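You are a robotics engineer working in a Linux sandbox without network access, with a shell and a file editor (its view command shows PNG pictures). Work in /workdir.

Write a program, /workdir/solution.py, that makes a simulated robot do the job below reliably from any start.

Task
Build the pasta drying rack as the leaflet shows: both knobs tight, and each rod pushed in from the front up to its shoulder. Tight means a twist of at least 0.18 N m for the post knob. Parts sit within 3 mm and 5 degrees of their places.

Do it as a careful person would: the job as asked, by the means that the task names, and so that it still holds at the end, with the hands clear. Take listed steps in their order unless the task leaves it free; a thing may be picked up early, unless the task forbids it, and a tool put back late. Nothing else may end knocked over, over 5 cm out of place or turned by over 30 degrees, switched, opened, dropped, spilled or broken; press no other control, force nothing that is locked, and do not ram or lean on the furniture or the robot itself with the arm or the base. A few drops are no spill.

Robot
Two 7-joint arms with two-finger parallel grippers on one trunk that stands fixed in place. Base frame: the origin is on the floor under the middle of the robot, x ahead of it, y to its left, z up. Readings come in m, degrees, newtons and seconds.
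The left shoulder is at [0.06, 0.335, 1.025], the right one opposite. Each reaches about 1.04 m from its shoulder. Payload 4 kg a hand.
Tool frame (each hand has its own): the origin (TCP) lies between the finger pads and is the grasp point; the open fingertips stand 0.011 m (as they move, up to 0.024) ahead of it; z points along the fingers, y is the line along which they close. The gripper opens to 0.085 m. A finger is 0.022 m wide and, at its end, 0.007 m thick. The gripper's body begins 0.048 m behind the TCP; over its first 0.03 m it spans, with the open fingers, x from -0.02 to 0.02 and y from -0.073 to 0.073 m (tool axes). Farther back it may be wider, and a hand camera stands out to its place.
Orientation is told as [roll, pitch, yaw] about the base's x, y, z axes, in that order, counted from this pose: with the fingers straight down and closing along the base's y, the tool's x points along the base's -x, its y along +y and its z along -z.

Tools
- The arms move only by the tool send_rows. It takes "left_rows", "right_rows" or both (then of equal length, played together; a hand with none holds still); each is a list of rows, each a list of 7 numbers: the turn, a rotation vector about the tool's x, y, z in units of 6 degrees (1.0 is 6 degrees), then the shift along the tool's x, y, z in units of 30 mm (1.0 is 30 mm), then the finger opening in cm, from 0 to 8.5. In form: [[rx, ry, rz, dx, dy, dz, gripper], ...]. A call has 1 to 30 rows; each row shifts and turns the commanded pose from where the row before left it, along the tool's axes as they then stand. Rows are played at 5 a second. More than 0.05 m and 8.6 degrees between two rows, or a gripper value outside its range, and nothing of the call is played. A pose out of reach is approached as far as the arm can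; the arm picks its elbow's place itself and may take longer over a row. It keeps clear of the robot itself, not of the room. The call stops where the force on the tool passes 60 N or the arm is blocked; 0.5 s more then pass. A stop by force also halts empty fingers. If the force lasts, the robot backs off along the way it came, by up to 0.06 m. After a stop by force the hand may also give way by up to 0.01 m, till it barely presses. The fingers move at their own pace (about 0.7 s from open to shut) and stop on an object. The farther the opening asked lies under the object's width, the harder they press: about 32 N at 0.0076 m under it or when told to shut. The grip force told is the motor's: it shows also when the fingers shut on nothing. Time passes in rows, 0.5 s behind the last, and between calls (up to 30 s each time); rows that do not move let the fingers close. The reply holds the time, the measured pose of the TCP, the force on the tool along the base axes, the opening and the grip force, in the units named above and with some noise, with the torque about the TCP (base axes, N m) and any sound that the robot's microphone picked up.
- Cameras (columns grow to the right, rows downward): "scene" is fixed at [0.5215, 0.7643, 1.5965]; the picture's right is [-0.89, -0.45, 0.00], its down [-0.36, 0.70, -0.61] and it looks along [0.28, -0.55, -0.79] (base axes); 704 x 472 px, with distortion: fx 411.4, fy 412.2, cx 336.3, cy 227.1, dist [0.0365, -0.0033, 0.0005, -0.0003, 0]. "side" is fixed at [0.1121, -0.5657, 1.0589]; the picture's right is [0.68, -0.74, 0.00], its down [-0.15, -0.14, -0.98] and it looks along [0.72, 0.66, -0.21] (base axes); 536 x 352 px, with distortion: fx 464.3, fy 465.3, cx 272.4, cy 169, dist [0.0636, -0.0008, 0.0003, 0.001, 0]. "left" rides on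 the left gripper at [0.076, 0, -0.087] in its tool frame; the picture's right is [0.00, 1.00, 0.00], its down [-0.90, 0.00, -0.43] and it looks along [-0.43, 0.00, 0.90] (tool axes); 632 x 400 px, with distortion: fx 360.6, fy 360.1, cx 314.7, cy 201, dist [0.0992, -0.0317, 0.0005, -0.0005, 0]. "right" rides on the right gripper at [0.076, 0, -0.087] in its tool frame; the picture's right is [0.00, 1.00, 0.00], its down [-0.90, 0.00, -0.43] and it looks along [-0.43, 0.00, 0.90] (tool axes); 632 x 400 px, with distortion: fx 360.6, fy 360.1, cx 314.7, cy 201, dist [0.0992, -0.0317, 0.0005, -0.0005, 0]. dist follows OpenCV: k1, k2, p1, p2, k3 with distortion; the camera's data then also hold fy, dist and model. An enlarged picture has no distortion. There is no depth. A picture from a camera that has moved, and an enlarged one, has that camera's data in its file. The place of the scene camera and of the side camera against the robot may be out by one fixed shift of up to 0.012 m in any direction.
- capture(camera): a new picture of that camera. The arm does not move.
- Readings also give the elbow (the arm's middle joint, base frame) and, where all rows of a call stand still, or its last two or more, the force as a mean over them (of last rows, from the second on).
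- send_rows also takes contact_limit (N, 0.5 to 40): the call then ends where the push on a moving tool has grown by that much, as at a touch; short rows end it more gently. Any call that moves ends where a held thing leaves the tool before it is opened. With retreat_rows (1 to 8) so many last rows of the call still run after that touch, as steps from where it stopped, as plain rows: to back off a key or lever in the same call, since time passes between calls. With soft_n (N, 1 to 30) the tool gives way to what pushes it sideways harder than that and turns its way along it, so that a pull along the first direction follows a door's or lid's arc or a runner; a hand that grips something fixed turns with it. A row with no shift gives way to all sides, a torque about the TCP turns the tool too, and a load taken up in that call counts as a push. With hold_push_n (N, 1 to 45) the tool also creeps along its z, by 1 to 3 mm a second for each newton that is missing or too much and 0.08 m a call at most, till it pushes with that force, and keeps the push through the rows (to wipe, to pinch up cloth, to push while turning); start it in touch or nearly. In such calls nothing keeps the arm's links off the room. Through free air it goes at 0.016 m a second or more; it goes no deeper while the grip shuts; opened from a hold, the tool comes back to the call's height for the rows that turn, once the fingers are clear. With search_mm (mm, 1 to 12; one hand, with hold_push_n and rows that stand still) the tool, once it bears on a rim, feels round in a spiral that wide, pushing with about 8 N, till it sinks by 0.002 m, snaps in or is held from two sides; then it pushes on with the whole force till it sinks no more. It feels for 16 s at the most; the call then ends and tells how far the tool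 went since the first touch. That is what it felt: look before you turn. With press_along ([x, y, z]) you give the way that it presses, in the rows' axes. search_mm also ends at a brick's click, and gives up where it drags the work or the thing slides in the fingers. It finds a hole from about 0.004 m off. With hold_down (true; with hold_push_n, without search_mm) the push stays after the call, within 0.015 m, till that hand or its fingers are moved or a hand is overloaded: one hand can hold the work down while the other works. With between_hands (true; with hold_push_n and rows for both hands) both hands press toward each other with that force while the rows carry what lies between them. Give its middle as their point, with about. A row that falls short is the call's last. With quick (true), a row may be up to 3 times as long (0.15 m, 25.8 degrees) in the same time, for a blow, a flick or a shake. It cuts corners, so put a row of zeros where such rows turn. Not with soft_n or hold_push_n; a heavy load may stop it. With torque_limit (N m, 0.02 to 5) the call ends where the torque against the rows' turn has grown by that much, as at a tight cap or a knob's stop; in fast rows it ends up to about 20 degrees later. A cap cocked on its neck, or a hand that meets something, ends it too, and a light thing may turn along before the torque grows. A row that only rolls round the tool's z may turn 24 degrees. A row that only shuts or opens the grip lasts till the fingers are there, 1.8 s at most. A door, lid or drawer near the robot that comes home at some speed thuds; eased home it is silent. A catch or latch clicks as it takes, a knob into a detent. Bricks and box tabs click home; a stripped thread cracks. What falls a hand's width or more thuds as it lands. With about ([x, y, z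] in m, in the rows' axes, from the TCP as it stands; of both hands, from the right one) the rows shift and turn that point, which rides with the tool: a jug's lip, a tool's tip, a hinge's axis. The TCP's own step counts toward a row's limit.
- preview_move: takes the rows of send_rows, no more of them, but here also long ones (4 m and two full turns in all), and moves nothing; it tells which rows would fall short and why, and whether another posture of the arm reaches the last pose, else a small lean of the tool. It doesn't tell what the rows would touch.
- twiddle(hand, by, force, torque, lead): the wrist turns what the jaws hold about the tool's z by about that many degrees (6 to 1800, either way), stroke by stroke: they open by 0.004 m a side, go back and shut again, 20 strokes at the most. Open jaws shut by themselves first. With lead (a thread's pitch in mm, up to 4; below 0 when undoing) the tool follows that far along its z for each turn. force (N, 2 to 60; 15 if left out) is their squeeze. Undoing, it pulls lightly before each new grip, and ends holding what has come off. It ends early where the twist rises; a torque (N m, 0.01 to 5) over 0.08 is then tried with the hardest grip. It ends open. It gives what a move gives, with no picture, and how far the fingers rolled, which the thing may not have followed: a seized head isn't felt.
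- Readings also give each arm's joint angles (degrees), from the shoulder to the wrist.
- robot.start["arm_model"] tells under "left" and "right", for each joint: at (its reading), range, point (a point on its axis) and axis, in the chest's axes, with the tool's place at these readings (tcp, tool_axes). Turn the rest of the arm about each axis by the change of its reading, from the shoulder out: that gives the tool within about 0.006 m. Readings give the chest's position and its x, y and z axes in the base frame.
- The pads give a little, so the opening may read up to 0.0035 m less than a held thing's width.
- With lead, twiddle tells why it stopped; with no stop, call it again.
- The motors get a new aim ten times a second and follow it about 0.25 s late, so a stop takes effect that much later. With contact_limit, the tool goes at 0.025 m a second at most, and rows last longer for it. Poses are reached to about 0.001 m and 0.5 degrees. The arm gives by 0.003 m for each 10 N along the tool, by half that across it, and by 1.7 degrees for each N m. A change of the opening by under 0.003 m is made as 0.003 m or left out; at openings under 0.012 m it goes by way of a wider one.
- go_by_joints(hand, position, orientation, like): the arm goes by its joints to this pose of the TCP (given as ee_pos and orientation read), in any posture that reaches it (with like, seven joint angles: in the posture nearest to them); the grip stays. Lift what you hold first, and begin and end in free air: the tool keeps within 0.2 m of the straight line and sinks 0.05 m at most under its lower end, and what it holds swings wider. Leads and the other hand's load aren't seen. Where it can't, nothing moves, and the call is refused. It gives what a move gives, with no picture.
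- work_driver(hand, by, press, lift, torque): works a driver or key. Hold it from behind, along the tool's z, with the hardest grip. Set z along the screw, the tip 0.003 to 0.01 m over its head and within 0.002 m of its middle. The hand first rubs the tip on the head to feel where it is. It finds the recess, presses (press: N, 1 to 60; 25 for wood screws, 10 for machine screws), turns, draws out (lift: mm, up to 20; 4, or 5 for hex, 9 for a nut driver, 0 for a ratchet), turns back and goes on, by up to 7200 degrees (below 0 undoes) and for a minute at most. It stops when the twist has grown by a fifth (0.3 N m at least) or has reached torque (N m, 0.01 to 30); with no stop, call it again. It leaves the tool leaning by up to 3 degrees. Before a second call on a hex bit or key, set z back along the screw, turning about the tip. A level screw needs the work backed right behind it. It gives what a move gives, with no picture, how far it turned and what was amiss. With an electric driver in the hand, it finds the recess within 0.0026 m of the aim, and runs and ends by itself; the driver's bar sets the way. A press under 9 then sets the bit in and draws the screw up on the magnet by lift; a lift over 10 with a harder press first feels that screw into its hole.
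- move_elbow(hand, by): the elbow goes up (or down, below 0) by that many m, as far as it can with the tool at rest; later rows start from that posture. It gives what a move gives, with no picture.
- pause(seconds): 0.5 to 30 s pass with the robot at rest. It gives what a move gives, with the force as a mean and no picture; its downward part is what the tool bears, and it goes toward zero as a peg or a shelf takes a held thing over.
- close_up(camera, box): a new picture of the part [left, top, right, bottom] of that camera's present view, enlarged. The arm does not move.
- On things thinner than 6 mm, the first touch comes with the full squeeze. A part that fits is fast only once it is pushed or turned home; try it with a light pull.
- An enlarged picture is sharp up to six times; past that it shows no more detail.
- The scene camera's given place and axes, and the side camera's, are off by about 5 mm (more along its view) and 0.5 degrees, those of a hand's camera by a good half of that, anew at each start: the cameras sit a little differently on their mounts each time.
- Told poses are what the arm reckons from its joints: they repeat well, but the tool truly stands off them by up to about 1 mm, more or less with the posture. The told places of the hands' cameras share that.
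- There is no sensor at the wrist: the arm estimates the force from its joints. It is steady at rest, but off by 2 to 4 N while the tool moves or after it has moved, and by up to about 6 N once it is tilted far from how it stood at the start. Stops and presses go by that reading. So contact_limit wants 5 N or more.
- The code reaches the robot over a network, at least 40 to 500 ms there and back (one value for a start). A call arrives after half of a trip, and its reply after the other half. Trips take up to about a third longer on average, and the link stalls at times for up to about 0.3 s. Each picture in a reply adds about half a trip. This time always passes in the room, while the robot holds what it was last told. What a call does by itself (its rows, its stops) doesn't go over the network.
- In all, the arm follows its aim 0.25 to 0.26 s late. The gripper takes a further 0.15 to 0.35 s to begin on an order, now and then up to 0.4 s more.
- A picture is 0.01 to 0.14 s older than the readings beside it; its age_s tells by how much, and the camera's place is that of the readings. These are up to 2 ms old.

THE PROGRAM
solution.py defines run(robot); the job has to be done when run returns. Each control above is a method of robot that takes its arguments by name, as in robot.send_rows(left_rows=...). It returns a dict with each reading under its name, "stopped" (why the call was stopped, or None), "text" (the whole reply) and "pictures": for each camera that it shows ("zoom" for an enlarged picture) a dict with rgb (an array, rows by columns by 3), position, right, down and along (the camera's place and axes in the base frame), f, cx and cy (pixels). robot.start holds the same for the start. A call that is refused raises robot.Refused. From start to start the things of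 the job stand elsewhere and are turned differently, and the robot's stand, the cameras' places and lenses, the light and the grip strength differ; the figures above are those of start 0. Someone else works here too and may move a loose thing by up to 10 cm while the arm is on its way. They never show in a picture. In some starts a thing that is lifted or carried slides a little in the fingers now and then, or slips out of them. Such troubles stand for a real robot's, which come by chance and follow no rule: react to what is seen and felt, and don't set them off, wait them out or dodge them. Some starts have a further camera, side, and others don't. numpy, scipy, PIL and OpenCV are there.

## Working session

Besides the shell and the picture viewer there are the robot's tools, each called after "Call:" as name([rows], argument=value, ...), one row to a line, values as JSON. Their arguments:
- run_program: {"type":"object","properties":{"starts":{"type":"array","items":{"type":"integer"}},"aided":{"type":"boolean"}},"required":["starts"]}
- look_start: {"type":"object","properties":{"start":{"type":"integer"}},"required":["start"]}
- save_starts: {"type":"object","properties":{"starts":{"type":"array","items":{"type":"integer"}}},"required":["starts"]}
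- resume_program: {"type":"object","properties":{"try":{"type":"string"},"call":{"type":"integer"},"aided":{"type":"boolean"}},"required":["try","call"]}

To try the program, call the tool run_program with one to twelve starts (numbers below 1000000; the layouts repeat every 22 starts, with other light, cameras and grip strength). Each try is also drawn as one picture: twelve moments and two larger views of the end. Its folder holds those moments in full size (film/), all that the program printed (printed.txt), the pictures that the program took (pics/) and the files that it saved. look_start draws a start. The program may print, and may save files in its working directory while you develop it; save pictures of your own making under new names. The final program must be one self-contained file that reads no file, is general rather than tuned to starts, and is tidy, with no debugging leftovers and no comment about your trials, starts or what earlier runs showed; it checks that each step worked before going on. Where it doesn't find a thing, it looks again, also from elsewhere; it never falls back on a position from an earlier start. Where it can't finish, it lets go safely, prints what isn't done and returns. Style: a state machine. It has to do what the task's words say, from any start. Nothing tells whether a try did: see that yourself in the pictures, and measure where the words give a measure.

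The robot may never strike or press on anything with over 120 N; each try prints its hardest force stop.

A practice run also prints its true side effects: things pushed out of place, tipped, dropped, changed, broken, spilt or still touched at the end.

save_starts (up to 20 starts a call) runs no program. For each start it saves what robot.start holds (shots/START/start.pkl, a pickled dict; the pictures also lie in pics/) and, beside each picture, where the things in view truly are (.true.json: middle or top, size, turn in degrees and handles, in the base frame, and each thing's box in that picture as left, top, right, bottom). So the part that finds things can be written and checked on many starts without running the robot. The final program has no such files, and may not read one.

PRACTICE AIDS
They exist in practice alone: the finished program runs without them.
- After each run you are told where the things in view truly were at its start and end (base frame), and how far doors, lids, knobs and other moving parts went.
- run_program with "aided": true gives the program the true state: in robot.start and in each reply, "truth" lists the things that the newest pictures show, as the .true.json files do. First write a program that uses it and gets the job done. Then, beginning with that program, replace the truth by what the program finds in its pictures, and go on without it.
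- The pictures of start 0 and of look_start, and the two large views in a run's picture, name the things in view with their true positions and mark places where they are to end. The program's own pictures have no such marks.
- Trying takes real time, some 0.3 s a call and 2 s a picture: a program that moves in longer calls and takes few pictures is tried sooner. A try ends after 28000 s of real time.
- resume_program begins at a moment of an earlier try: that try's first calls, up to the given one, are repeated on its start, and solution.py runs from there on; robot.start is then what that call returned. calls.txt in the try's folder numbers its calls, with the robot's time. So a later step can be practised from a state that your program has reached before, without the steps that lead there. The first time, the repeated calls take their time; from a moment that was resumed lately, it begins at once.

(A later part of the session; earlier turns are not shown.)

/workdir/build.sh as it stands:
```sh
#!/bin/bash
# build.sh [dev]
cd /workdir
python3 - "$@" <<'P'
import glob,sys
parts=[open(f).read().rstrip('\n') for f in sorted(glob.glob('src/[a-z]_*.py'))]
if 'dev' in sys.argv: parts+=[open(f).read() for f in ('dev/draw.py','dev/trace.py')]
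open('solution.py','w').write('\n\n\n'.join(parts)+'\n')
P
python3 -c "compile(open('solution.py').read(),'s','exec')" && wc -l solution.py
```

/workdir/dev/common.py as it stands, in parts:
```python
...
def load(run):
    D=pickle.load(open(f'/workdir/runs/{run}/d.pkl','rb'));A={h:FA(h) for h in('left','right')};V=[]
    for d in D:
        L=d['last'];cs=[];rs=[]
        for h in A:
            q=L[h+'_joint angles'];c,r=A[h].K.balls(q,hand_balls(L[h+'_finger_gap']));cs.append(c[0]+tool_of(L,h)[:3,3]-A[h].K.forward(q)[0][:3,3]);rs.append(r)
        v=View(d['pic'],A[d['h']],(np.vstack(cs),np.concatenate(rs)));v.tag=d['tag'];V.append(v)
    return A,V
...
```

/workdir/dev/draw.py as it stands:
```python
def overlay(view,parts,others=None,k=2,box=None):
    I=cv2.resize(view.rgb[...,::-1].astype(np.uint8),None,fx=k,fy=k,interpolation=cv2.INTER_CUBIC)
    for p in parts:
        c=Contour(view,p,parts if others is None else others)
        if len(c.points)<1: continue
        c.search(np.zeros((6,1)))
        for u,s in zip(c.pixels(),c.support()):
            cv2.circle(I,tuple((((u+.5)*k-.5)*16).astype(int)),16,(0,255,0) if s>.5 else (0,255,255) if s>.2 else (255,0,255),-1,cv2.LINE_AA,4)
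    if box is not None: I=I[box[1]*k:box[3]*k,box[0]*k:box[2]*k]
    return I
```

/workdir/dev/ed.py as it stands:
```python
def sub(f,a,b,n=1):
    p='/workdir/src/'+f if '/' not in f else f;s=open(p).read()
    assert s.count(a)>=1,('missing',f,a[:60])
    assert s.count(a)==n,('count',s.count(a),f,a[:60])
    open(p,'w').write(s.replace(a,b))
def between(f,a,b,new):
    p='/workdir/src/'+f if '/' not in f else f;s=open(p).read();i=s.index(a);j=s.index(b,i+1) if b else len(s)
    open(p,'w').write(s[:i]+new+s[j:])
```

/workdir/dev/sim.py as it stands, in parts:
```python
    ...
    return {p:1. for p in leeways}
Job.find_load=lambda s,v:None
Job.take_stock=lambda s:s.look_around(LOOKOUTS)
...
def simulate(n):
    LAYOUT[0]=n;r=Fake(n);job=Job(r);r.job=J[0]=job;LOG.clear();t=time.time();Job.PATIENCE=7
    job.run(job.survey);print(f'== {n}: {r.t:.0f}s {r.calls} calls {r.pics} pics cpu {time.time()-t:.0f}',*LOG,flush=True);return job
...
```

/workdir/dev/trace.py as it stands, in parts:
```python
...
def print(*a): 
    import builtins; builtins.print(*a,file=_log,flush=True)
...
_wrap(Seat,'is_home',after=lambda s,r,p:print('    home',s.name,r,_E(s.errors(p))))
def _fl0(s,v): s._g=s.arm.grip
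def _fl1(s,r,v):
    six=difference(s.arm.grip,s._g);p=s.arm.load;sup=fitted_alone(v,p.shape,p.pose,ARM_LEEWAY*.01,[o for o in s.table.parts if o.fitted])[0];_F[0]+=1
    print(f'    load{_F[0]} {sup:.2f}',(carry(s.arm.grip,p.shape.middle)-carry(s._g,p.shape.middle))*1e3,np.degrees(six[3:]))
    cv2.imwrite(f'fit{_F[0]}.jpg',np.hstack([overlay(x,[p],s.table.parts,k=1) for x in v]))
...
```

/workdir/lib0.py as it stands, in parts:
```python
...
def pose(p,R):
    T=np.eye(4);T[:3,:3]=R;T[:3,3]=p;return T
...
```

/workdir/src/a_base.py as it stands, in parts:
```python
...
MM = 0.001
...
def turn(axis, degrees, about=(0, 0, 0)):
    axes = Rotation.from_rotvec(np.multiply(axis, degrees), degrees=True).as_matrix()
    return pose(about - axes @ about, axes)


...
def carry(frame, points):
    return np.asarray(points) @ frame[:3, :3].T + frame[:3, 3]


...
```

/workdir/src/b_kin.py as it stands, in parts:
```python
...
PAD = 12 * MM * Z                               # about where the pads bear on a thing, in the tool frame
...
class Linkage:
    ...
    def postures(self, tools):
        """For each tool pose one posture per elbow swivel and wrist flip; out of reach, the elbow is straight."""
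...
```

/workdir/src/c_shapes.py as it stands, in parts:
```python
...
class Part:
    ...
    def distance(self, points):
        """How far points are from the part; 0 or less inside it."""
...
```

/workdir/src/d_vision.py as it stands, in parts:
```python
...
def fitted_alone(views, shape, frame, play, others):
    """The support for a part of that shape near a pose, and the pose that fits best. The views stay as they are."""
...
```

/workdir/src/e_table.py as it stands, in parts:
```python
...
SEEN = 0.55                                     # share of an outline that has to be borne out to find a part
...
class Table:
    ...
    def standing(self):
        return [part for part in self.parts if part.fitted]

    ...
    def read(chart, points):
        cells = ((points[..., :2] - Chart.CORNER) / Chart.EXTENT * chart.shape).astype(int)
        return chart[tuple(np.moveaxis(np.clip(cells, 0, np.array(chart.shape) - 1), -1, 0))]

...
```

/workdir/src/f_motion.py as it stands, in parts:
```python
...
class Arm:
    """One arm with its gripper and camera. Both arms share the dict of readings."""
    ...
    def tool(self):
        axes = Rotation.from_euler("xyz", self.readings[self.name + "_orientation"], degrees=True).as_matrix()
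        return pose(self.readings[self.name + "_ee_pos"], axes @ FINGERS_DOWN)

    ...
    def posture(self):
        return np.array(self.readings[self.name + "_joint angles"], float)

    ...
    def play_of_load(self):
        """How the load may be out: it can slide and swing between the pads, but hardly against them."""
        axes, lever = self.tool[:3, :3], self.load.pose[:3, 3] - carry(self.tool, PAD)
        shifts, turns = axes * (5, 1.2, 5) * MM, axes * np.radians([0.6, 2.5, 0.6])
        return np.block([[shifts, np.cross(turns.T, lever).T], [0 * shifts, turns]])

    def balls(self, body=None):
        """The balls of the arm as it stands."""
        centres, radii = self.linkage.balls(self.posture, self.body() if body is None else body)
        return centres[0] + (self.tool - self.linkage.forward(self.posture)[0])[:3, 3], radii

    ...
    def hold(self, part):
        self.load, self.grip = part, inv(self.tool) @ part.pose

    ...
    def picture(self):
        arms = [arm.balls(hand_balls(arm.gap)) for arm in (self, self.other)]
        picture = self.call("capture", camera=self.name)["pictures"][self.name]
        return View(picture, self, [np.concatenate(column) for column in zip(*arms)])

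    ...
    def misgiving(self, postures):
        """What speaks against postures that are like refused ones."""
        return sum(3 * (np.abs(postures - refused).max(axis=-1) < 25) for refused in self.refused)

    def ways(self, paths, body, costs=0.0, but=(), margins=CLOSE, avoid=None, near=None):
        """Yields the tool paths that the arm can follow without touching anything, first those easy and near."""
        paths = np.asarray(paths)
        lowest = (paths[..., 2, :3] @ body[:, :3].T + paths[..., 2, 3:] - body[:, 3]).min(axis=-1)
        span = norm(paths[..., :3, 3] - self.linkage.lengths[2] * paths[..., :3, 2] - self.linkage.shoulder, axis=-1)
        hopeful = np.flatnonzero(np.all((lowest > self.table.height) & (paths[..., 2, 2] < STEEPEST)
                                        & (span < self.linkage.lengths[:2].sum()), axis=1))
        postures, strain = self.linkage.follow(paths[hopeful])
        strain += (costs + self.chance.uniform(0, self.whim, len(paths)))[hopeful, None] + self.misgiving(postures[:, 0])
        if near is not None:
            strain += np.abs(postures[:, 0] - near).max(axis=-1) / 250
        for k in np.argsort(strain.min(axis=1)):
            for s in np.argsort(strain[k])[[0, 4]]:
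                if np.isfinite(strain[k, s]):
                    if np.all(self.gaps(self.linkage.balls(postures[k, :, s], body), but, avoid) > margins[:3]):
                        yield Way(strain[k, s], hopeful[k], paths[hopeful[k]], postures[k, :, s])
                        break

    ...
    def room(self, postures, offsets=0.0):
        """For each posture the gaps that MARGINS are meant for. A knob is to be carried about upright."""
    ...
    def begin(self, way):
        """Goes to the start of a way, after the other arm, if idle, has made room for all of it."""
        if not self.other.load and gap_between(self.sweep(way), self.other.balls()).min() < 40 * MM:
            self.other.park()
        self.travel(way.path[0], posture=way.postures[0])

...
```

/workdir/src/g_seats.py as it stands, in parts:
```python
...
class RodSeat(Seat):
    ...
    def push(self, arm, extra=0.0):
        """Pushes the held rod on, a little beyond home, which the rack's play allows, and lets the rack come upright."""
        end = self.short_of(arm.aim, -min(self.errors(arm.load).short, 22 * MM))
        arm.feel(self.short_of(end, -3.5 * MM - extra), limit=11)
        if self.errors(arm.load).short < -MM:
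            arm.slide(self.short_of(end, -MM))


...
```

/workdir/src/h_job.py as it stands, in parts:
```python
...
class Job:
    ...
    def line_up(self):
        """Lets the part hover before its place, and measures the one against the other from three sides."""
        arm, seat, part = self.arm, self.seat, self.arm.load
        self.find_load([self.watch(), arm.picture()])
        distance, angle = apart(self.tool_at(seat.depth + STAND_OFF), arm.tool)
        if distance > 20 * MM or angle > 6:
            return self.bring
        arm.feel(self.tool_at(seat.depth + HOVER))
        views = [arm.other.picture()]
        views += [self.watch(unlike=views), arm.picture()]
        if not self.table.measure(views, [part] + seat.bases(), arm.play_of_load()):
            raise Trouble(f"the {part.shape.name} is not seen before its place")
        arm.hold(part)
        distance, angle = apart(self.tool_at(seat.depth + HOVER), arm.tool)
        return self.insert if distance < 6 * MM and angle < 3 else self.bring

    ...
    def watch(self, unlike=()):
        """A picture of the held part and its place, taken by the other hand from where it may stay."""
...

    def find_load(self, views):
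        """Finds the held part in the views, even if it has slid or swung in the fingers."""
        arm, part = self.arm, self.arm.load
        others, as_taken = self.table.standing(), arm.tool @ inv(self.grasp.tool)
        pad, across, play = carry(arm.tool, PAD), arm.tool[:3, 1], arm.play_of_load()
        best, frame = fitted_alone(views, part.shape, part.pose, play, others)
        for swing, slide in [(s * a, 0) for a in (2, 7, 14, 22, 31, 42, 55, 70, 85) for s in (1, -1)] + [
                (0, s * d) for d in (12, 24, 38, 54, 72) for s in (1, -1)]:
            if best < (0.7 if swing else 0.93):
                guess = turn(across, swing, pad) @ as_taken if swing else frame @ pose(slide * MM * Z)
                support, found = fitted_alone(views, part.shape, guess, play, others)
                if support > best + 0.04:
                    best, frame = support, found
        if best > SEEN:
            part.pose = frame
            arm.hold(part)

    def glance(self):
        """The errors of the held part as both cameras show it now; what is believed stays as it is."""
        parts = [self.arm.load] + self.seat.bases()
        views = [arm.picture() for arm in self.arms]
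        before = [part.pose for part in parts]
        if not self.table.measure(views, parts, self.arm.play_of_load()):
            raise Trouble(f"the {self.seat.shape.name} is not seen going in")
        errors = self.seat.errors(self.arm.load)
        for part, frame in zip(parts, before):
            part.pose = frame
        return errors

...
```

```bash
cd /workdir && sed -n 1,99p src/d_vision.py; sed -n 112,126p runs/035_start23/calls.txt | cut -c1-200; cat runs/035_start23/pics/120_*.json | tr -d ' \n' | cut -c1-600
```

```text
# ---------------------------------------------------------------- seeing

# Tint of each material against the table top, as log(red / green) and log(blue / green),
# the spread of both, and the range of its log brightness against the table top.
MATERIALS = {
    "table": ((0.0, 0.0), (0.12, 0.10), (-1.5, 1.0)),
    "marble": ((0.27, -0.22), (0.09, 0.09), (-0.8, 2.0)),
    "steel": ((0.23, -0.18), (0.10, 0.10), (-1.0, 2.0)),
    "beech": ((0.43, -0.49), (0.13, 0.12), (-0.8, 2.0)),
    "oak": ((0.58, -0.56), (0.15, 0.11), (-1.0, 2.0)),
    "walnut": ((0.62, -0.45), (0.16, 0.14), (-2.5, -0.2)),
    "red": ((1.30, -0.22), (0.33, 0.18), (-2.5, 1.0)),
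    "green": ((-0.25, -0.48), (0.22, 0.16), (-2.5, 1.0)),
}


class View:
    """A picture of a hand camera, with the camera's place and what the arms hide in it."""

    def __init__(self, picture, arm, arm_balls):
        self.rgb = np.asarray(picture["rgb"], np.float32)
        self.size = np.array(self.rgb.shape[1::-1])
        self.focal = np.array([picture["f"], picture.get("fy", picture["f"])])
        self.centre = np.array([picture["cx"], picture["cy"]])
        self.distortion = np.array(picture.get("dist", [0] * 5), float)
        axes = Rotation.from_matrix(np.column_stack([picture[key] for key in ("right", "down", "along")]))
        self.arm, self.told, self.nudge = arm, pose(picture["position"], axes.as_matrix()), np.zeros(6)
        logs = np.log(cv2.GaussianBlur(self.rgb, (0, 0), 0.8) + 4)
        self.tint = np.dstack([logs[..., 0] - logs[..., 1], logs[..., 2] - logs[..., 1], logs[..., 1]])
        blue = (self.tint[..., 1] - self.tint[..., 0] > 0.25) & (self.tint[..., 1] > 0) & (self.tint[..., 2] > 3.8)
        if blue.mean() > 0.03:
            arm.table_tint = np.median(self.tint[blue], axis=0)
        self.tint -= arm.table_tint
        self.maps = {}
        self.arm_range = self.range_to(*arm_balls)

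    @property
    def pose(self):
        return self.told @ small_move(self.arm.mount + self.nudge)

    def range_to(self, centres, radii):
        """For every fourth pixel, how far away the nearest of the balls is."""
        pixels = np.dstack(np.meshgrid(*(np.arange(1.5, n, 4) for n in self.size)))
        flat = cv2.undistortPoints(((pixels - self.centre) / self.focal).reshape(-1, 1, 2), np.eye(3), self.distortion)
        rays = unit(np.c_[flat[:, 0], np.ones(len(flat))]).astype(np.float32)
        centres, radii = carry(inv(self.pose), centres), np.maximum(radii, 7 * MM)
        ahead = (centres[:, 2] > 0) & (norm(centres, axis=1) > radii + 12 * MM)
        along = rays @ centres[ahead].T.astype(np.float32)
        inside = along ** 2 + (radii ** 2 - dot(centres, centres))[ahead].astype(np.float32)
        return np.where(inside > 0, along, np.inf).min(axis=1, initial=np.inf).reshape(pixels.shape[:2])

    def likeness(self, colour):
        """For each pixel, from 0 to 1, how much it looks like the material."""
        if colour not in self.maps:
            tint, spread, (darkest, lightest) = MATERIALS[colour]
            off = np.sum(((self.tint[..., :2] - tint) / spread) ** 2, axis=-1)
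            off += ((self.tint[..., 2] - np.clip(self.tint[..., 2], darkest, lightest)) / 0.15) ** 2
            self.maps[colour] = (1 / (1 + (off / 2.2) ** 3)).astype(np.float32)
        return self.maps[colour]

    def project(self, points):
        local = carry(inv(self.pose), points)
        flat = np.clip(local[..., :2] / np.maximum(local[..., 2:], MM), -1.3, 1.3)
        k1, k2, p1, p2, k3 = self.distortion
        r2 = dot(flat, flat)[..., None]
        flat = flat * (1 + r2 * (k1 + r2 * (k2 + r2 * k3)) + 2 * (flat @ (p2, p1))[..., None]) + r2 * (p2, p1)
        return flat * self.focal + self.centre

    def shows(self, points, parts=()):
        """Which of the points are in the picture, hidden neither by an arm nor by one of the parts."""
        pixels, eye = self.project(points), self.pose[:3, 3]
        shown = np.all((pixels > 3) & (pixels < self.size - 4), axis=-1)
        column, row = (pixels[shown] // 4).astype(int).T
        shown[shown] = norm(points[shown] - eye, axis=-1) < self.arm_range[row, column]
        return shown & in_sight(eye, points, parts)


def in_sight(eye, points, parts):
    clear = np.ones(len(points), bool)
    for part in parts:
        back = inv(part.pose)
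        local_eye, local = carry(back, eye), carry(back, points)
        for solid in part.shape.solids:
            clear &= solid.entry(local_eye, local) > 1
    return clear


def sample(image, pixels):
    return cv2.remap(image, pixels.astype(np.float32), None, cv2.INTER_LINEAR, borderMode=cv2.BORDER_REPLICATE)


class Contour:
    """The outline that a part should show in a view, and where the picture has it."""

    def __init__(self, view, part, others):
        eye = view.pose[:3, 3]
        local_eye = carry(inv(part.pose), eye)
        pieces = part.shape.solids + part.shape.holes
        outlines = [piece.outline(local_eye) for piece in pieces]
112 253.2 s send_rows
113 254.7 s send_rows
114 256.0 s send_rows
115 256.2 s capture
116 259.8 s go_by_joints
117 262.9 s go_by_joints
118 265.6 s go_by_joints
119 267.0 s go_by_joints
120 269.2 s send_rows
121 274.5 s go_by_joints
122 277.4 s go_by_joints
123 280.4 s go_by_joints
124 282.1 s go_by_joints
125 282.4 s capture
126 282.7 s capture
{"position":[0.8582,-0.1,0.8957],"right":[0.6457,-0.2962,-0.7039],"down":[-0.7637,-0.2504,-0.5951],"along":[0.0001,0.9218,-0.3878],"f":360.6,"cx":314.7,"cy":201.0,"fy":360.1,"dist":[0.0992,-0.0317,0.0005,-0.0005,0],"model":"radial","age_s":0.047}
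```

View /workdir/runs/035_start23/fit15.jpg

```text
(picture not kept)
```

```bash
cd /workdir && python3 - <<'P'
import glob,re
import numpy as np
for f in sorted(glob.glob('runs/0[23]*/log.txt')):
    st=''
    for l in open(f):
        if '==' in l: st=l.split('==')[1].strip()
        m=re.match(r'\s+load(\d+) ([\d.]+) \[(.*?)\] \[(.*?)\]',l)
        if m:
            d=np.array(m[3].split(),float)
            if np.linalg.norm(d)>8: print(f[5:-8],st,m[1],m[2],d,m[4])
P
```

```text
026_start8 pick rod 5 93 0.87 [-12.4   0.5  -0.9] -0.  -1.5 -0. 
026_start8 pick rod 5 97 0.87 [-6.1  0.5  5.2] -0.  -1.8 -0.2
027_start6 pick left knob 39 0.73 [-18.7  -0.6  19. ] -0.  56.4  0. 
027_start8 pick right knob 27 0.75 [-17.8  -0.3  17.6] -0.  56.2  0. 
033_start26 pick right knob 43 0.75 [-18.7   1.3  17.7]  0.  56.2 -0.1
033_start37 pick right knob 21 0.75 [-17.3   0.7  21.4]  0.1 72.4 -0.1
035_start23 regrasp beam 15 0.71 [77.3 -0.5  4.4]  0.4 -0.6 -0. 
035_start23 line_up beam 16 0.93 [-71.8   0.   34.4] -0.   0.1  0.4
035_start23 regrasp beam 17 0.87 [112.7  -0.3 -43.6]  0.1 28.9 -0.3
035_start23 regrasp beam 18 0.94 [-38.4   0.8 116.1] -0.2 16.5  0.2
035_start23 line_up beam 19 0.86 [-0.8 -0.4 13.5]  0.1 -1.9  0. 
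035_start43 pick left post 9 0.86 [11.7  0.1  1.4] 0.  0.4 0.2
035_start43 regrasp beam 19 0.70 [79.4  0.   1.2]  0.2 -0.3 -0.1
035_start43 line_up beam 20 0.78 [-75.6   0.1  30.8]  0.1 -1.   0.2
```

```bash
cd /workdir && python3 - <<'P'
exec(open('/workdir/dev/ed.py').read())
between('h_job.py','    def find_load(self, views):','    def glance(self):','''    def find_load(self, views, slides=()):
        """Finds the held part in the views, even if it has swung in the fingers or slid by one of so many mm."""
        arm, part = self.arm, self.arm.load
        others, as_taken = self.table.standing(), arm.tool @ inv(self.grasp.tool)
        pad, across, play = carry(arm.tool, PAD), arm.tool[:3, 1], arm.play_of_load()
        best, frame = fitted_alone(views, part.shape, part.pose, play, others)
        changes = [(swing, 0) for swing in (2, 7, 14, 22, 31, 42, 55, 70, 85)] + [(0, slide) for slide in slides]
        for (swing, slide), sign in itertools.product(changes, (1, -1)):
            if best < (0.7 if swing else 0.93):
                guess = turn(across, sign * swing, pad) @ as_taken if swing else frame @ pose(sign * slide * MM * Z)
                support, found = fitted_alone(views, part.shape, guess, play, others)
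                if support > best + 0.04:
                    best, frame = support, found
        if best > SEEN:
            part.pose = frame
            arm.hold(part)

''')
sub('h_job.py',"self.find_load([self.watch(), arm.picture()])","self.find_load([self.watch(), arm.picture()], slides=(12, 24, 38, 54, 72))")
sub('f_motion.py',"self.other.balls()).min() < 40 * MM","self.other.balls()).min() < 60 * MM")
P
cat dev/ed.py; grep -n "def glance" -B3 src/h_job.py; cat simall.sh; awk 'length>120{print FILENAME": "FNR}' src/*.py; time ./simall.sh 2 7 10 12 2>&1 | tail -20
```

```text
def sub(f,a,b,n=1):
    p='/workdir/src/'+f if '/' not in f else f;s=open(p).read()
    assert s.count(a)>=1,('missing',f,a[:60])
    assert s.count(a)==n,('count',s.count(a),f,a[:60])
    open(p,'w').write(s.replace(a,b))
def between(f,a,b,new):
    p='/workdir/src/'+f if '/' not in f else f;s=open(p).read();i=s.index(a);j=s.index(b,i+1) if b else len(s)
    open(p,'w').write(s[:i]+new+s[j:])
292-            part.pose = frame
293-            arm.hold(part)
294-
295:    def glance(self):
#!/bin/bash
cd /workdir; export OMP_NUM_THREADS=1 OPENBLAS_NUM_THREADS=1
printf '%s\n' "$@" | xargs -P2 -I{} sh -c 'timeout 250 python3 dev/sim.py {} > /tmp/sim_{}.txt 2>&1'
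for n in "$@"; do cat /tmp/sim_$n.txt; done | sed -E 's/(\([0-9]+\)) \1( \1)*/\1/g' | cut -c1-200
src/f_motion.py: 177
src/g_seats.py: 203
    ~~~~~~~^^^^^^^^^^^^
  File "/workdir/src/h_job.py", line 33, in run
    state = state()
  File "/workdir/src/h_job.py", line 118, in line_up
    self.find_load([self.watch(), arm.picture()], slides=(12, 24, 38, 54, 72))
    ~~~~~~~~~~~~~~^^^^^^^^^^^^^^^^^^^^^^^^^^^^^^^^^^^^^^^^^^^^^^^^^^^^^^^^^^^^
TypeError: <lambda>() got an unexpected keyword argument 'slides'
Traceback (most recent call last):
  File "/workdir/dev/sim.py", line 90, in <module>
    for n in sys.argv[1:]: simulate(int(n))
                           ~~~~~~~~^^^^^^^^
  File "/workdir/dev/sim.py", line 83, in simulate
    job.run(job.survey);print(f'== {n}: {r.t:.0f}s {r.calls} calls {r.pics} pics cpu {time.time()-t:.0f}',*LOG,flush=True);return job
    ~~~~~~~^^^^^^^^^^^^
  File "/workdir/src/h_job.py", line 33, in run
    state = state()
  File "/workdir/src/h_job.py", line 118, in line_up
    self.find_load([self.watch(), arm.picture()], slides=(12, 24, 38, 54, 72))
    ~~~~~~~~~~~~~~^^^^^^^^^^^^^^^^^^^^^^^^^^^^^^^^^^^^^^^^^^^^^^^^^^^^^^^^^^^^
TypeError: <lambda>() got an unexpected keyword argument 'slides'
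real	0m1.841s
user	0m2.791s
sys	0m0.250s
```

```bash
cd /workdir && grep -n "find_load" dev/*.py | cut -c1-160; python3 - <<'P'
exec(open('/workdir/dev/ed.py').read())
import re
s=open('/workdir/dev/sim.py').read()
s=re.sub(r"find_load=lambda s,v:","find_load=lambda s,v,**k:",s);open('/workdir/dev/sim.py','w').write(s)
sub('/workdir/dev/trace.py',"def _fl0(s,v):","def _fl0(s,v,**k):")
sub('/workdir/dev/trace.py',"def _fl1(s,r,v):","def _fl1(s,r,v,**k):")
sub('f_motion.py',"""        strain += (costs + self.chance.uniform(0, self.whim, len(paths)))[hopeful, None] + self.misgiving(postures[:, 0])
""","""        costs = costs + self.chance.uniform(0, self.whim, len(paths))
        strain += costs[hopeful, None] + self.misgiving(postures[:, 0])
""")
sub('g_seats.py','"""Pushes the held rod on, a little beyond home, which the rack\'s play allows, and lets the rack come upright."""','"""Pushes the held rod a little beyond home, which the rack\'s play allows, and lets the rack come upright."""')
P
time ./simall.sh 2 7 10 12 5 8 9 11 16 17 19 20 21 2>&1 | tail -20
```

```text
dev/sim.py:62:Job.find_load=lambda s,v:None
dev/trace.py:60:_wrap(Job,'find_load',_fl0,_fl1)
== 2: 1249s 605 calls 169 pics cpu 12 pL1.2 pL1.2 put_down pL1.3 bL0.0 hand_over bR2.2 kR3.5 (90) kL3.7 (90) rL1.1 rL1.1 rL1.1 rR1.1 rR1.1 rR1.5
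== 7: 1210s 556 calls 165 pics cpu 24 pL1.2 pL1.6 bL1.2 ! kR3.6 (90) kL3.3 (120) rL1.2 ! ! ! ! ! ! rL1.3 rL1.3 ! ! ! rL1.3 ! ! ! ! ! ! rL1.7 ! ! ! rL2.0
== 10: 1184s 563 calls 167 pics cpu 70 pL1.4 pL1.9 bL0.0 hand_over ! bR2.1 kR3.4 (90) kL3.3 (120) rL1.1 rR1.1 rR1.1 ! ! ! ! ! ! ! ! ! ! ! ! ! ! ! ! ! ! ! ! ! ! ! ! ! ! ! ! ! ! ! ! ! ! ! ! rR1.1 ! ! ! 
== 12: 1135s 541 calls 165 pics cpu 14 pL1.3 pL1.2 bL1.1 kR3.5 (90) kL3.2 (120) rR1.0 rR1.0 rR1.0 rR1.1 rR1.1 rR1.5 ! ! !
== 5: 1213s 592 calls 165 pics cpu 13 pL1.8 pL1.6 bL0.9 ! kL4.4 (60) kL3.3 (120) rR1.8 rR1.4 rR1.4 rR1.6 rR1.6 rR1.8
== 8: 1106s 509 calls 165 pics cpu 22 pL1.3 pL1.0 bR1.6 kR3.1 (120) kL3.3 (120) ! (120) rR1.1 rR1.1 ! ! ! ! ! ! rR1.1 rR1.1 rR1.1 ! ! ! rR1.8
== 9: 1277s 622 calls 171 pics cpu 17 pL2.2 pL1.2 put_down pL1.3 bL0.0 hand_over bR2.0 kR3.4 (90) kL3.6 (90) rL1.2 rR1.3 rR1.3 ! ! ! ! ! ! ! rR1.2 rR1.2 rR2.5 put_down rL1.6
== 11: 1131s 541 calls 165 pics cpu 12 pL1.1 pL1.1 bL1.5 kR3.3 (90) ! (90) kL3.4 (120) ! (120) rR1.2 rR1.2 rR1.2 rR1.2 rR1.2 rR1.2
== 16: 1269s 605 calls 169 pics cpu 12 pL1.6 pL1.2 put_down pL1.1 bL0.0 hand_over bR2.1 kL3.6 ! (90) ! (90) kL3.7 (90) ! (90) rL1.1 rL1.1 rL1.1 rL1.1 rR1.1 rR1.6
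== 17: 1201s 582 calls 165 pics cpu 10 pL1.4 pL1.3 bR4.2 kR3.3 (90) kL3.7 (90) rL1.0 rL1.1 rL1.1 rL1.2 rR1.1 rR2.3
beam: the left arm finds no free way
== 19: 1181s 544 calls 165 pics cpu 41 pL1.2 pL2.2 bL3.4 ! ! ! ! ! ! ! kR3.4 ! (90) (120) kL3.2 (120) rL1.1 rL1.1 rL1.1 rR1.1 rR1.1 ! ! ! ! ! ! ! ! ! rR1.1 ! ! ! ! ! !
== 20: 1215s 601 calls 165 pics cpu 25 pL1.1 ! ! ! pL2.0 bL1.0 ! ! ! ! ! ! kL4.7 ! ! ! (60) kR3.1 ! (120) rR1.2 ! ! rR1.2 ! rR1.3 ! rR1.2 rR1.4 rR1.4
== 21: 1227s 627 calls 167 pics cpu 14 pL1.3 ! ! ! pL1.3 bL0.0 hand_over bR2.0 kL4.1 (60) ! (60) kL3.6 (90) rL1.3 rL1.3 rR1.4 rR1.4 rR1.3 rR1.1
real	2m25.973s
user	4m45.457s
sys	0m3.685s
```

```bash
cd /workdir && sed -n 1,92p dev/sim.py | cut -c1-220; cat /tmp/sim_19.txt | cut -c1-400
```

```text
# kinematic dry run of the state machine with perfect vision
exec(open('/workdir/dev/common.py').read())
import builtins,types,warnings;warnings.simplefilter('ignore',UserWarning)
BACK=[1.28,1.25,1.19,1.2,1.2,1.18,1.18,1.14,1.15,1.22,1.18,1.15,1.17,1.23,1.25,1.2,1.18,1.17,1.28,1.12,1.21,1.22]
class Fake:
    class Refused(Exception): pass
    def __init__(s,n):
        s.start=pickle.load(open(f'/workdir/shots/{n}/start.pkl','rb'));S=s.start
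        s.K={h:Linkage(S['arm_model'][h],pose(S['chest position'],np.array(S['chest axes']).T)) for h in('left','right')}
        s.q={h:np.array(S[h+'_joint angles']) for h in s.K};s.g={h:.085 for h in s.K};s.width={h:0 for h in s.K};s.t=0;s.calls=s.pics=0;s.job=None
        S.update(s.reply())
    def reply(s,text=''):
        r=dict(stopped=None,text=text,time_s=s.t);s.calls+=1
        for h in s.K:
            T=s.K[h].forward(s.q[h])[0]
            r.update({h+'_ee_pos':T[:3,3],h+'_orientation':Rotation.from_matrix(T[:3,:3]@FINGERS_DOWN).as_euler('xyz',degrees=True),h+'_joint angles':s.q[h],h+'_finger_gap':s.g[h],h+'_grasp_force':32,h+'_torque':[0,0,.4*
        return r
    turned=0
    def pause(s,seconds): s.t+=seconds;return s.reply()
    def go_by_joints(s,hand,position,orientation,like):
        s.t+=np.abs(s.q[hand]-like).max()/20+1;s.q[hand]=np.array(like);return s.reply()
    def send_rows(s,**k):
        h='left' if 'left_rows' in k else 'right';K=s.K[h];q=s.q[h].copy();T=K.forward(q)[0];text='';Q=[]
        for r in k[h+'_rows']:
            T=T@pose(np.array(r[3:6])*.03,Rotation.from_rotvec(np.array(r[:3])*6,degrees=True).as_matrix());s.g[h]=max(r[6]/100,s.width[h]);s.t+=.2
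            if abs(s.g[h]-.0293)<1e-5: s.turned+=norm(r[:3])*6
            for _ in range(12):
                F=K.forward(q+np.r_[np.zeros((1,7)),np.eye(7)*.01])[0];e=difference(T,F[0])
                if norm(e)<1e-4: break
                J=np.c_[F[1:,:3,3]-F[0,:3,3],Rotation.from_matrix(F[1:,:3,:3]@F[0,:3,:3].T).as_rotvec()].T/np.radians(.01)
                d=np.degrees(J.T@np.linalg.solve(J@J.T+1e-4*np.eye(6),e));q=np.clip(q+d/max(1,np.abs(d).max()/10),*K.limits)
            else: text='out of reach'
            Q.append(q)
        if text: print('   OUT OF REACH',h,q.round())
        a=s.job.arms[h=='right'];c,ra=K.balls(np.array(Q),hand_balls(s.g[h])[-9:]);g=a.gaps((c,ra),[a.load],a.other.balls()).min(0)
        if g.min()<0: print('   HIT',h,g*1000,s.job.seat and s.job.seat.name)
        s.q[h]=q;s.t+=.8;return s.reply(text)
def truth_table(job,n):
    t=job.table;t.height=.74;G=Chart([]).grid;b=BACK[n];foot=None
    for o in TRUTH[n]:
        c,y=np.array(o['centre']),o['yaw'];N=o['name']
        sh,R={'pasta rack foot':(FOOT,turn(Z,y+90)),'rack post':(POST,turn(Z,y+90)@LYING),'cross beam':(BEAM,turn(Z,y)@LYING),'drying rod':(ROD,turn(Z,y+90)@LYING),'post knob':(KNOB,np.eye(4)),'rod rest':(REST,turn(Z,y+9
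        if sh: t.parts.append(Part(sh,pose(c)@R@pose(-sh.middle)));t.settle(t.parts[-1])
    fy=t.every(FOOT)[0].middle[1]
    t.inside=np.minimum(np.minimum(G[...,0]-(b-.76),b-G[...,0]),np.minimum(G[...,1]+.66-fy*.8,.75+fy*.8-G[...,1]))
    x0=max(b-.3,carry(t.every(FOOT)[0].pose,FOOT.corners)[:,0].max()+.01)
    t.room=ndimage.distance_transform_edt(~((G[...,0]>b)|(G[...,0]>x0)&(np.abs(G[...,1]-fy-.03)<.25)))*.003
def survey(self):
    truth_table(self,LAYOUT[0]);TWEAK[0](self)
    for a in self.arms: a.park()
    foot=self.table.every(FOOT)[0]
    foot.pose = foot.like(turn(Z, np.degrees(np.arctan2(foot.middle[1], foot.middle[0])) / 2));self.seats=seats_of(foot);return self.choose
LAYOUT=[0];TWEAK=[lambda j:0]
Job.survey=survey
def picture(self): self.robot.pics+=1;return types.SimpleNamespace(pose=self.tool@CAMERA)
Arm.picture=picture
def fit(views,leeways,others,mounts=False):
    j=J[0]
    for s in j.seats:
        if s.part in leeways and s.shape is not KNOB and s.part is not j.arm.load: s.part.pose=s.part.like(s.place())
    return {p:1. for p in leeways}
Job.find_load=lambda s,v,**k:None
Job.take_stock=lambda s:s.look_around(LOOKOUTS)
J=[None];LOG=[]
def wrap(cls,name,pre):
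    f=getattr(cls,name)
    def g(s,*a,**k): pre(s,*a,**k);return f(s,*a,**k)
    g.__name__=name;setattr(cls,name,g)
def _co(s,p,t,path): t.arm.robot.width[t.arm.name]=t.grasp.width;t.arm.robot.turned=0;LOG.append(f'{p.shape.name[0]}{t.arm.name[0].upper()}{t.cost:.1f}')
wrap(Job,'close_on',_co)
def _sc(s,d): s.arm.robot.width[s.arm.name]=.0293;LOG.append(f'({s.seat.ARCS[s.way.index//24]})')
wrap(Job,'screw',_sc)
for n in('hand_over','put_down','turn_rack'):
    if hasattr(Job,n): wrap(Job,n,lambda s,*a,n=n:LOG.append(n))
_r=Arm.route
def route(s,goal):
    r=_r(s,goal)
    if r is None: LOG.append('!')
    return r
Arm.route=route
def simulate(n):
    LAYOUT[0]=n;r=Fake(n);job=Job(r);r.job=J[0]=job;LOG.clear();t=time.time();Job.PATIENCE=7
    job.run(job.survey);print(f'== {n}: {r.t:.0f}s {r.calls} calls {r.pics} pics cpu {time.time()-t:.0f}',*LOG,flush=True);return job
_seen=set()
def print(*a,**k):
    key=(LAYOUT[0],str(a[:2])[:70]+str(a[-1])[:12]*('HIT' in a[0]))
    if key not in _seen and 'is built' not in key[1]: builtins.print(*a,**k)
    _seen.add(key)
if __name__=='__main__':
    for n in sys.argv[1:]: simulate(int(n))
beam: the left arm finds no free way
== 19: 1181s 544 calls 165 pics cpu 41 pL1.2 pL2.2 bL3.4 ! ! ! ! ! ! ! kR3.4 ! (90) (120) (120) kL3.2 (120) (120) (120) rL1.1 rL1.1 rL1.1 rR1.1 rR1.1 ! ! ! ! ! ! ! ! ! rR1.1 ! ! ! ! ! !
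```

```bash
cd /workdir && cat > /tmp/r19.py <<'P'
import sys;sys.argv=['x']
__name__='x'
exec(open('/workdir/dev/sim.py').read())
_r2=Arm.route;n=[0]
def route(s,goal):
    r=_r2(s,goal)
    if r is None:
        import traceback
        n[0]+=1
        if n[0]%3==1: builtins.print(s.name,[f.name for f in traceback.extract_stack()[-5:-1]],'load',s.load and s.load.shape.name,s.posture.round(),goal.round(),(s.room([s.posture])*1e3).round(),(s.room([goal])*1e3).round())
    return r
Arm.route=route
for k in (19,10,20): simulate(k)
P
python3 /tmp/r19.py | cut -c1-260
```

```text
left ['run', 'bring', 'begin', 'travel'] load beam [-17.  48. -14.  98. -17. -11.  29.] [ -7.  58. -33.  30. -17.  97.  87.] [[-14. 426. 132. 353. 788.]] [[ 42. 559. 171. 320. 788.]]
beam: the left arm finds no free way
left ['run', 'bring', 'begin', 'travel'] load beam [-17.  48. -14.  98. -17. -11.  29.] [ -7.  58. -33.  30. -17.  97.  87.] [[-14. 426. 692. 353. 788.]] [[ 42. 559. 429. 320. 788.]]
right ['line_up', 'watch', 'look_at', 'travel'] load None [-11.  50. -26. 122.  55. -70.   2.] [ 78.  66.   0.  61. -90. -94.  53.] [[  33.  311.   30. 1000.   37.]] [[ 208.   73.  126. 1000.   37.]]
left ['line_up', 'watch', 'look_at', 'travel'] load None [-23.  36.  -0. 111.  98. -75.   6.] [  85.   62.   34.   63.   45.   91. -117.] [[  36.  332.   62. 1000.  372.]] [[ 136.  154.   26. 1000.  246.]]
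left ['line_up', 'watch', 'look_at', 'travel'] load None [-23.  36.  -0. 111.  98. -75.   6.] [  88.   75.   42.   62.   44.   92. -121.] [[  36.  332.   62. 1000.  372.]] [[ 133.  146.   46. 1000.   37.]]
left ['line_up', 'watch', 'look_at', 'travel'] load None [-23.  36.  -0. 111.  98. -75.   6.] [ 83.  62.  23.  69.  57.  92. -81.] [[  36.  332.   62. 1000.  372.]] [[ 217.  134.   31. 1000.  178.]]
left ['line_up', 'watch', 'look_at', 'travel'] load None [-27.  49. -26.  73. -46.  79. 114.] [  87.   69.   43.   51.   36.   94. -109.] [[  32.  484.  105. 1000.  495.]] [[ 136.  146.   26. 1000.  246.]]
left ['line_up', 'watch', 'look_at', 'travel'] load None [-27.  49. -26.  73. -46.  79. 114.] [ 87.  68.  33.  58.  48.  93. -73.] [[  32.  484.  105. 1000.  495.]] [[ 217.  125.   31. 1000.  178.]]
== 19: 1181s 544 calls 165 pics cpu 38 pL1.2 pL2.2 bL3.4 ! ! ! ! ! ! ! kR3.4 ! (90) (120) (120) kL3.2 (120) (120) (120) rL1.1 rL1.1 rL1.1 rR1.1 rR1.1 ! ! ! ! ! ! ! ! ! rR1.1 ! ! ! ! ! !
left ['line_up', 'watch', 'look_at', 'travel'] load None [-26.  44.   0. 107.  91. -80. -29.] [  80.   70.   32.   68.   55.   89. -128.] [[  43.  344.   65. 1000.  246.]] [[ 180.  198.   28. 1000.   37.]]
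left ['line_up', 'watch', 'look_at', 'travel'] load None [-26.  44.   0. 107.  91. -80. -29.] [  68.   71.   21.   64. -116.  -93.    1.] [[  43.  344.   65. 1000.  246.]] [[  73.  271.   38. 1000.   30.]]
left ['line_up', 'watch', 'look_at', 'travel'] load None [-26.  44.   0. 107.  91. -80. -29.] [ 77.  67.  22.  73.  65.  90. -87.] [[  43.  344.   65. 1000.  246.]] [[ 168.  183.   31. 1000.   30.]]
left ['line_up', 'watch', 'look_at', 'travel'] load None [-26.  44.   0. 107.  91. -80. -29.] [  65.   85.   40.   34.   45.  103. -110.] [[  43.  344.   65. 1000.  246.]] [[  36.  340.   53. 1000.   37.]]
left ['line_up', 'watch', 'look_at', 'travel'] load None [-26.  44.   0. 107.  91. -80. -29.] [  74.   64.   22.   63. -124.  -95.   12.] [[  43.  344.   65. 1000.  246.]] [[ 217.  217.   41. 1000.  178.]]
left ['line_up', 'watch', 'look_at', 'travel'] load None [-26.  44.   0. 107.  91. -80. -29.] [  89.   63.   45.   57.   38.   92. -107.] [[  43.  344.   65. 1000.  246.]] [[ 292.  146.   54. 1000.  246.]]
left ['line_up', 'watch', 'look_at', 'travel'] load None [-26.  44.   0. 107.  91. -80. -29.] [ 88.  46.  14.  96.  70.  86. -96.] [[  43.  344.   65. 1000.  246.]] [[ 248.   37.   43. 1000.  178.]]
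left ['line_up', 'watch', 'look_at', 'travel'] load None [-26.  44.   0. 107.  91. -80. -29.] [  78.   73.   31.   62. -127.  -94.    6.] [[  43.  344.   65. 1000.  246.]] [[ 168.  213.   62. 1000.   30.]]
left ['line_up', 'watch', 'look_at', 'travel'] load None [-26.  44.   0. 107.  91. -80. -29.] [ 86.  64.  34.  59.  49.  92. -70.] [[  43.  344.   65. 1000.  246.]] [[ 248.  132.   84. 1000.  178.]]
left ['line_up', 'watch', 'look_at', 'travel'] load None [-26.  44.   0. 107.  91. -80. -29.] [  89.   74.   42.   56.   44.   96. -116.] [[  43.  344.   65. 1000.  246.]] [[ 207.  132.   99. 1000.   37.]]
left ['line_up', 'watch', 'look_at', 'travel'] load None [-26.  44.   0. 107.  91. -80. -29.] [  87.   57.   12.   96.   72.   92. -102.] [[  43.  344.   65. 1000.  246.]] [[ 184.   32.   80. 1000.   30.]]
left ['line_up', 'watch', 'look_at', 'travel'] load None [-26.  44.   0. 107.  91. -80. -29.] [ 89.  76.  41.  57.  45.  92. -70.] [[  43.  344.   65. 1000.  246.]] [[ 184.  128.  108. 1000.   30.]]
left ['line_up', 'watch', 'look_at', 'travel'] load None [-34.  44. -28.  83. -52.  66. 115.] [  72.   77.   31.   53. -125.  -93.   10.] [[  25.  457.   99. 1000.  495.]] [[  73.  268.   38. 1000.   30.]]
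left ['line_up', 'watch', 'look_at', 'travel'] load None [-34.  44. -28.  83. -52.  66. 115.] [  79.   74.   31.   57. -126.  -94.   58.] [[  25.  457.   99. 1000.  495.]] [[ 180.  194.   28. 1000.   37.]]
left ['line_up', 'watch', 'look_at', 'travel'] load None [-34.  44. -28.  83. -52.  66. 115.] [ 81.  73.  31.  63.  56.  89. -78.] [[  25.  457.   99. 1000.  495.]] [[ 168.  180.   31. 1000.   30.]]
left ['line_up', 'watch', 'look_at', 'travel'] load None [-34.  44. -28.  83. -52.  66. 115.] [  80.   72.   42.   51. -141.  -93.   24.] [[  25.  457.   99. 1000.  495.]] [[ 217.  213.   41. 1000.  178.]]
left ['line_up', 'watch', 'look_at', 'travel'] load None [-16.  38.  -0. 104.  94. -71.   2.] [  81.   80.   41.   44.   46.   97. -113.] [[  24.  377.   81. 1000.  372.]] [[ 180.  191.   28. 1000.   37.]]
left ['line_up', 'watch', 'look_at', 'travel'] load None [-16.  38.  -0. 104.  94. -71.   2.] [ 83.  79.  41.  51.  47.  91. -69.] [[  24.  377.   81. 1000.  372.]] [[ 168.  176.   31. 1000.   30.]]
== 10: 1184s 563 calls 167 pics cpu 68 pL1.4 pL1.9 bL0.0 hand_over ! bR2.1 kR3.4 (90) (90) (90) kL3.3 (120) (120) (120) rL1.1 rR1.1 rR1.1 ! ! ! ! ! ! ! ! ! ! ! ! ! ! ! ! ! ! ! ! ! ! ! ! ! ! ! ! ! ! ! ! ! ! ! ! rR1.1 ! ! ! ! ! ! ! ! ! ! ! ! rR1.2 ! ! ! ! ! ! rR
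right ['line_up', 'watch', 'look_at', 'travel'] load None [-25.  82. -60.  69. -14.  21.  94.] [ 60.  84. -10.  35. -90. -91.  61.] [[  38.  550.   63. 1000.  495.]] [[  55.  259.   63. 1000.  246.]]
right ['line_up', 'watch', 'look_at', 'travel'] load None [-23.  68. -32.  42. -50.  89. 104.] [  74.   66.   11.   62. -102.  -93.   53.] [[ 117.  586.  116. 1000.  246.]] [[  44.  166.   46. 1000.   37.]]
right ['line_up', 'watch', 'look_at', 'travel'] load None [-23.  68. -32.  42. -50.  89. 104.] [  77.   71.   21.   54. -112.  -93.   10.] [[ 117.  586.  116. 1000.  246.]] [[  57.  178.   64. 1000.   30.]]
right ['line_up', 'watch', 'look_at', 'travel'] load None [ -2.  65.   0.  72.  67. -73. -40.] [ 53.  57. -12.  88. -66. -88.  85.] [[  41.  541.   61. 1000.   37.]] [[  27.  214.   77. 1000.   30.]]
left ['line_up', 'watch', 'look_at', 'travel'] load None [-23.  75. -42.  62. -46.  87. 121.] [ 85.  71.  32.  64.  55.  92. -77.] [[  62.  483.   77. 1000.   37.]] [[  67.  147.   56. 1000.   30.]]
left ['line_up', 'watch', 'look_at', 'travel'] load None [ 57.  43. -15. 115. -70. -81.  26.] [ -7.  58.   0. 104.  77. -89. -66.] [[  31.   99.   93. 1000.  246.]] [[  21.  396.  120. 1000.   30.]]
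== 20: 1215s 601 calls 165 pics cpu 24 pL1.1 ! ! ! pL2.0 bL1.0 ! ! ! ! ! ! kL4.7 ! ! ! (60) (60) (60) kR3.1 ! (120) (120) (120) rR1.2 ! ! rR1.2 ! rR1.3 ! rR1.2 rR1.4 rR1.4
```

```bash
cd /workdir && cat > /tmp/r19.py <<'P'
import sys;sys.argv=['x']
__name__='x'
exec(open('/workdir/dev/sim.py').read())
_r2=Arm.route;n=[0]
def route(s,goal):
    r=_r2(s,goal)
    if r is None and s.load:
        c,ra=s.balls();t=s.table
        builtins.print('room',((t.read(t.room,c)-ra)*1e3).min(),c[(t.read(t.room,c)-ra).argmin()],[(p.shape.name,((p.distance(c)-ra)*1e3).min().round()) for p in t.parts],s.load.middle,s.load.pose[:3,2]);sys.exit()
    return r
Arm.route=route
simulate(19)
P
python3 /tmp/r19.py | cut -c1-600; ls shots/19 shots/19/pics
```

```text
room -14.0 [0.83 0.41 0.82] [('foot', np.float64(69.0)), ('post', np.float64(309.0)), ('post', np.float64(31.0)), ('beam', np.float64(-14.0)), ('rod', np.float64(457.0)), ('rod', np.float64(492.0)), ('rod', np.float64(527.0)), ('rod', np.float64(562.0)), ('rod', np.float64(597.0)), ('rod', np.float64(633.0)), ('knob', np.float64(85.0)), ('knob', np.float64(288.0)), ('rod rest', np.float64(450.0))] [0.72 0.4  0.82] [1.   0.02 0.  ]
shots/19:
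pics
start.pkl

shots/19/pics:
000_left.json
000_left.png
000_left.true.json
000_right.json
000_right.png
000_right.true.json
000_scene.json
000_scene.png
000_scene.true.json
000_side.json
000_side.png
000_side.true.json
```

```bash
cd /workdir && ./build.sh dev
```

```text
1979 solution.py
```

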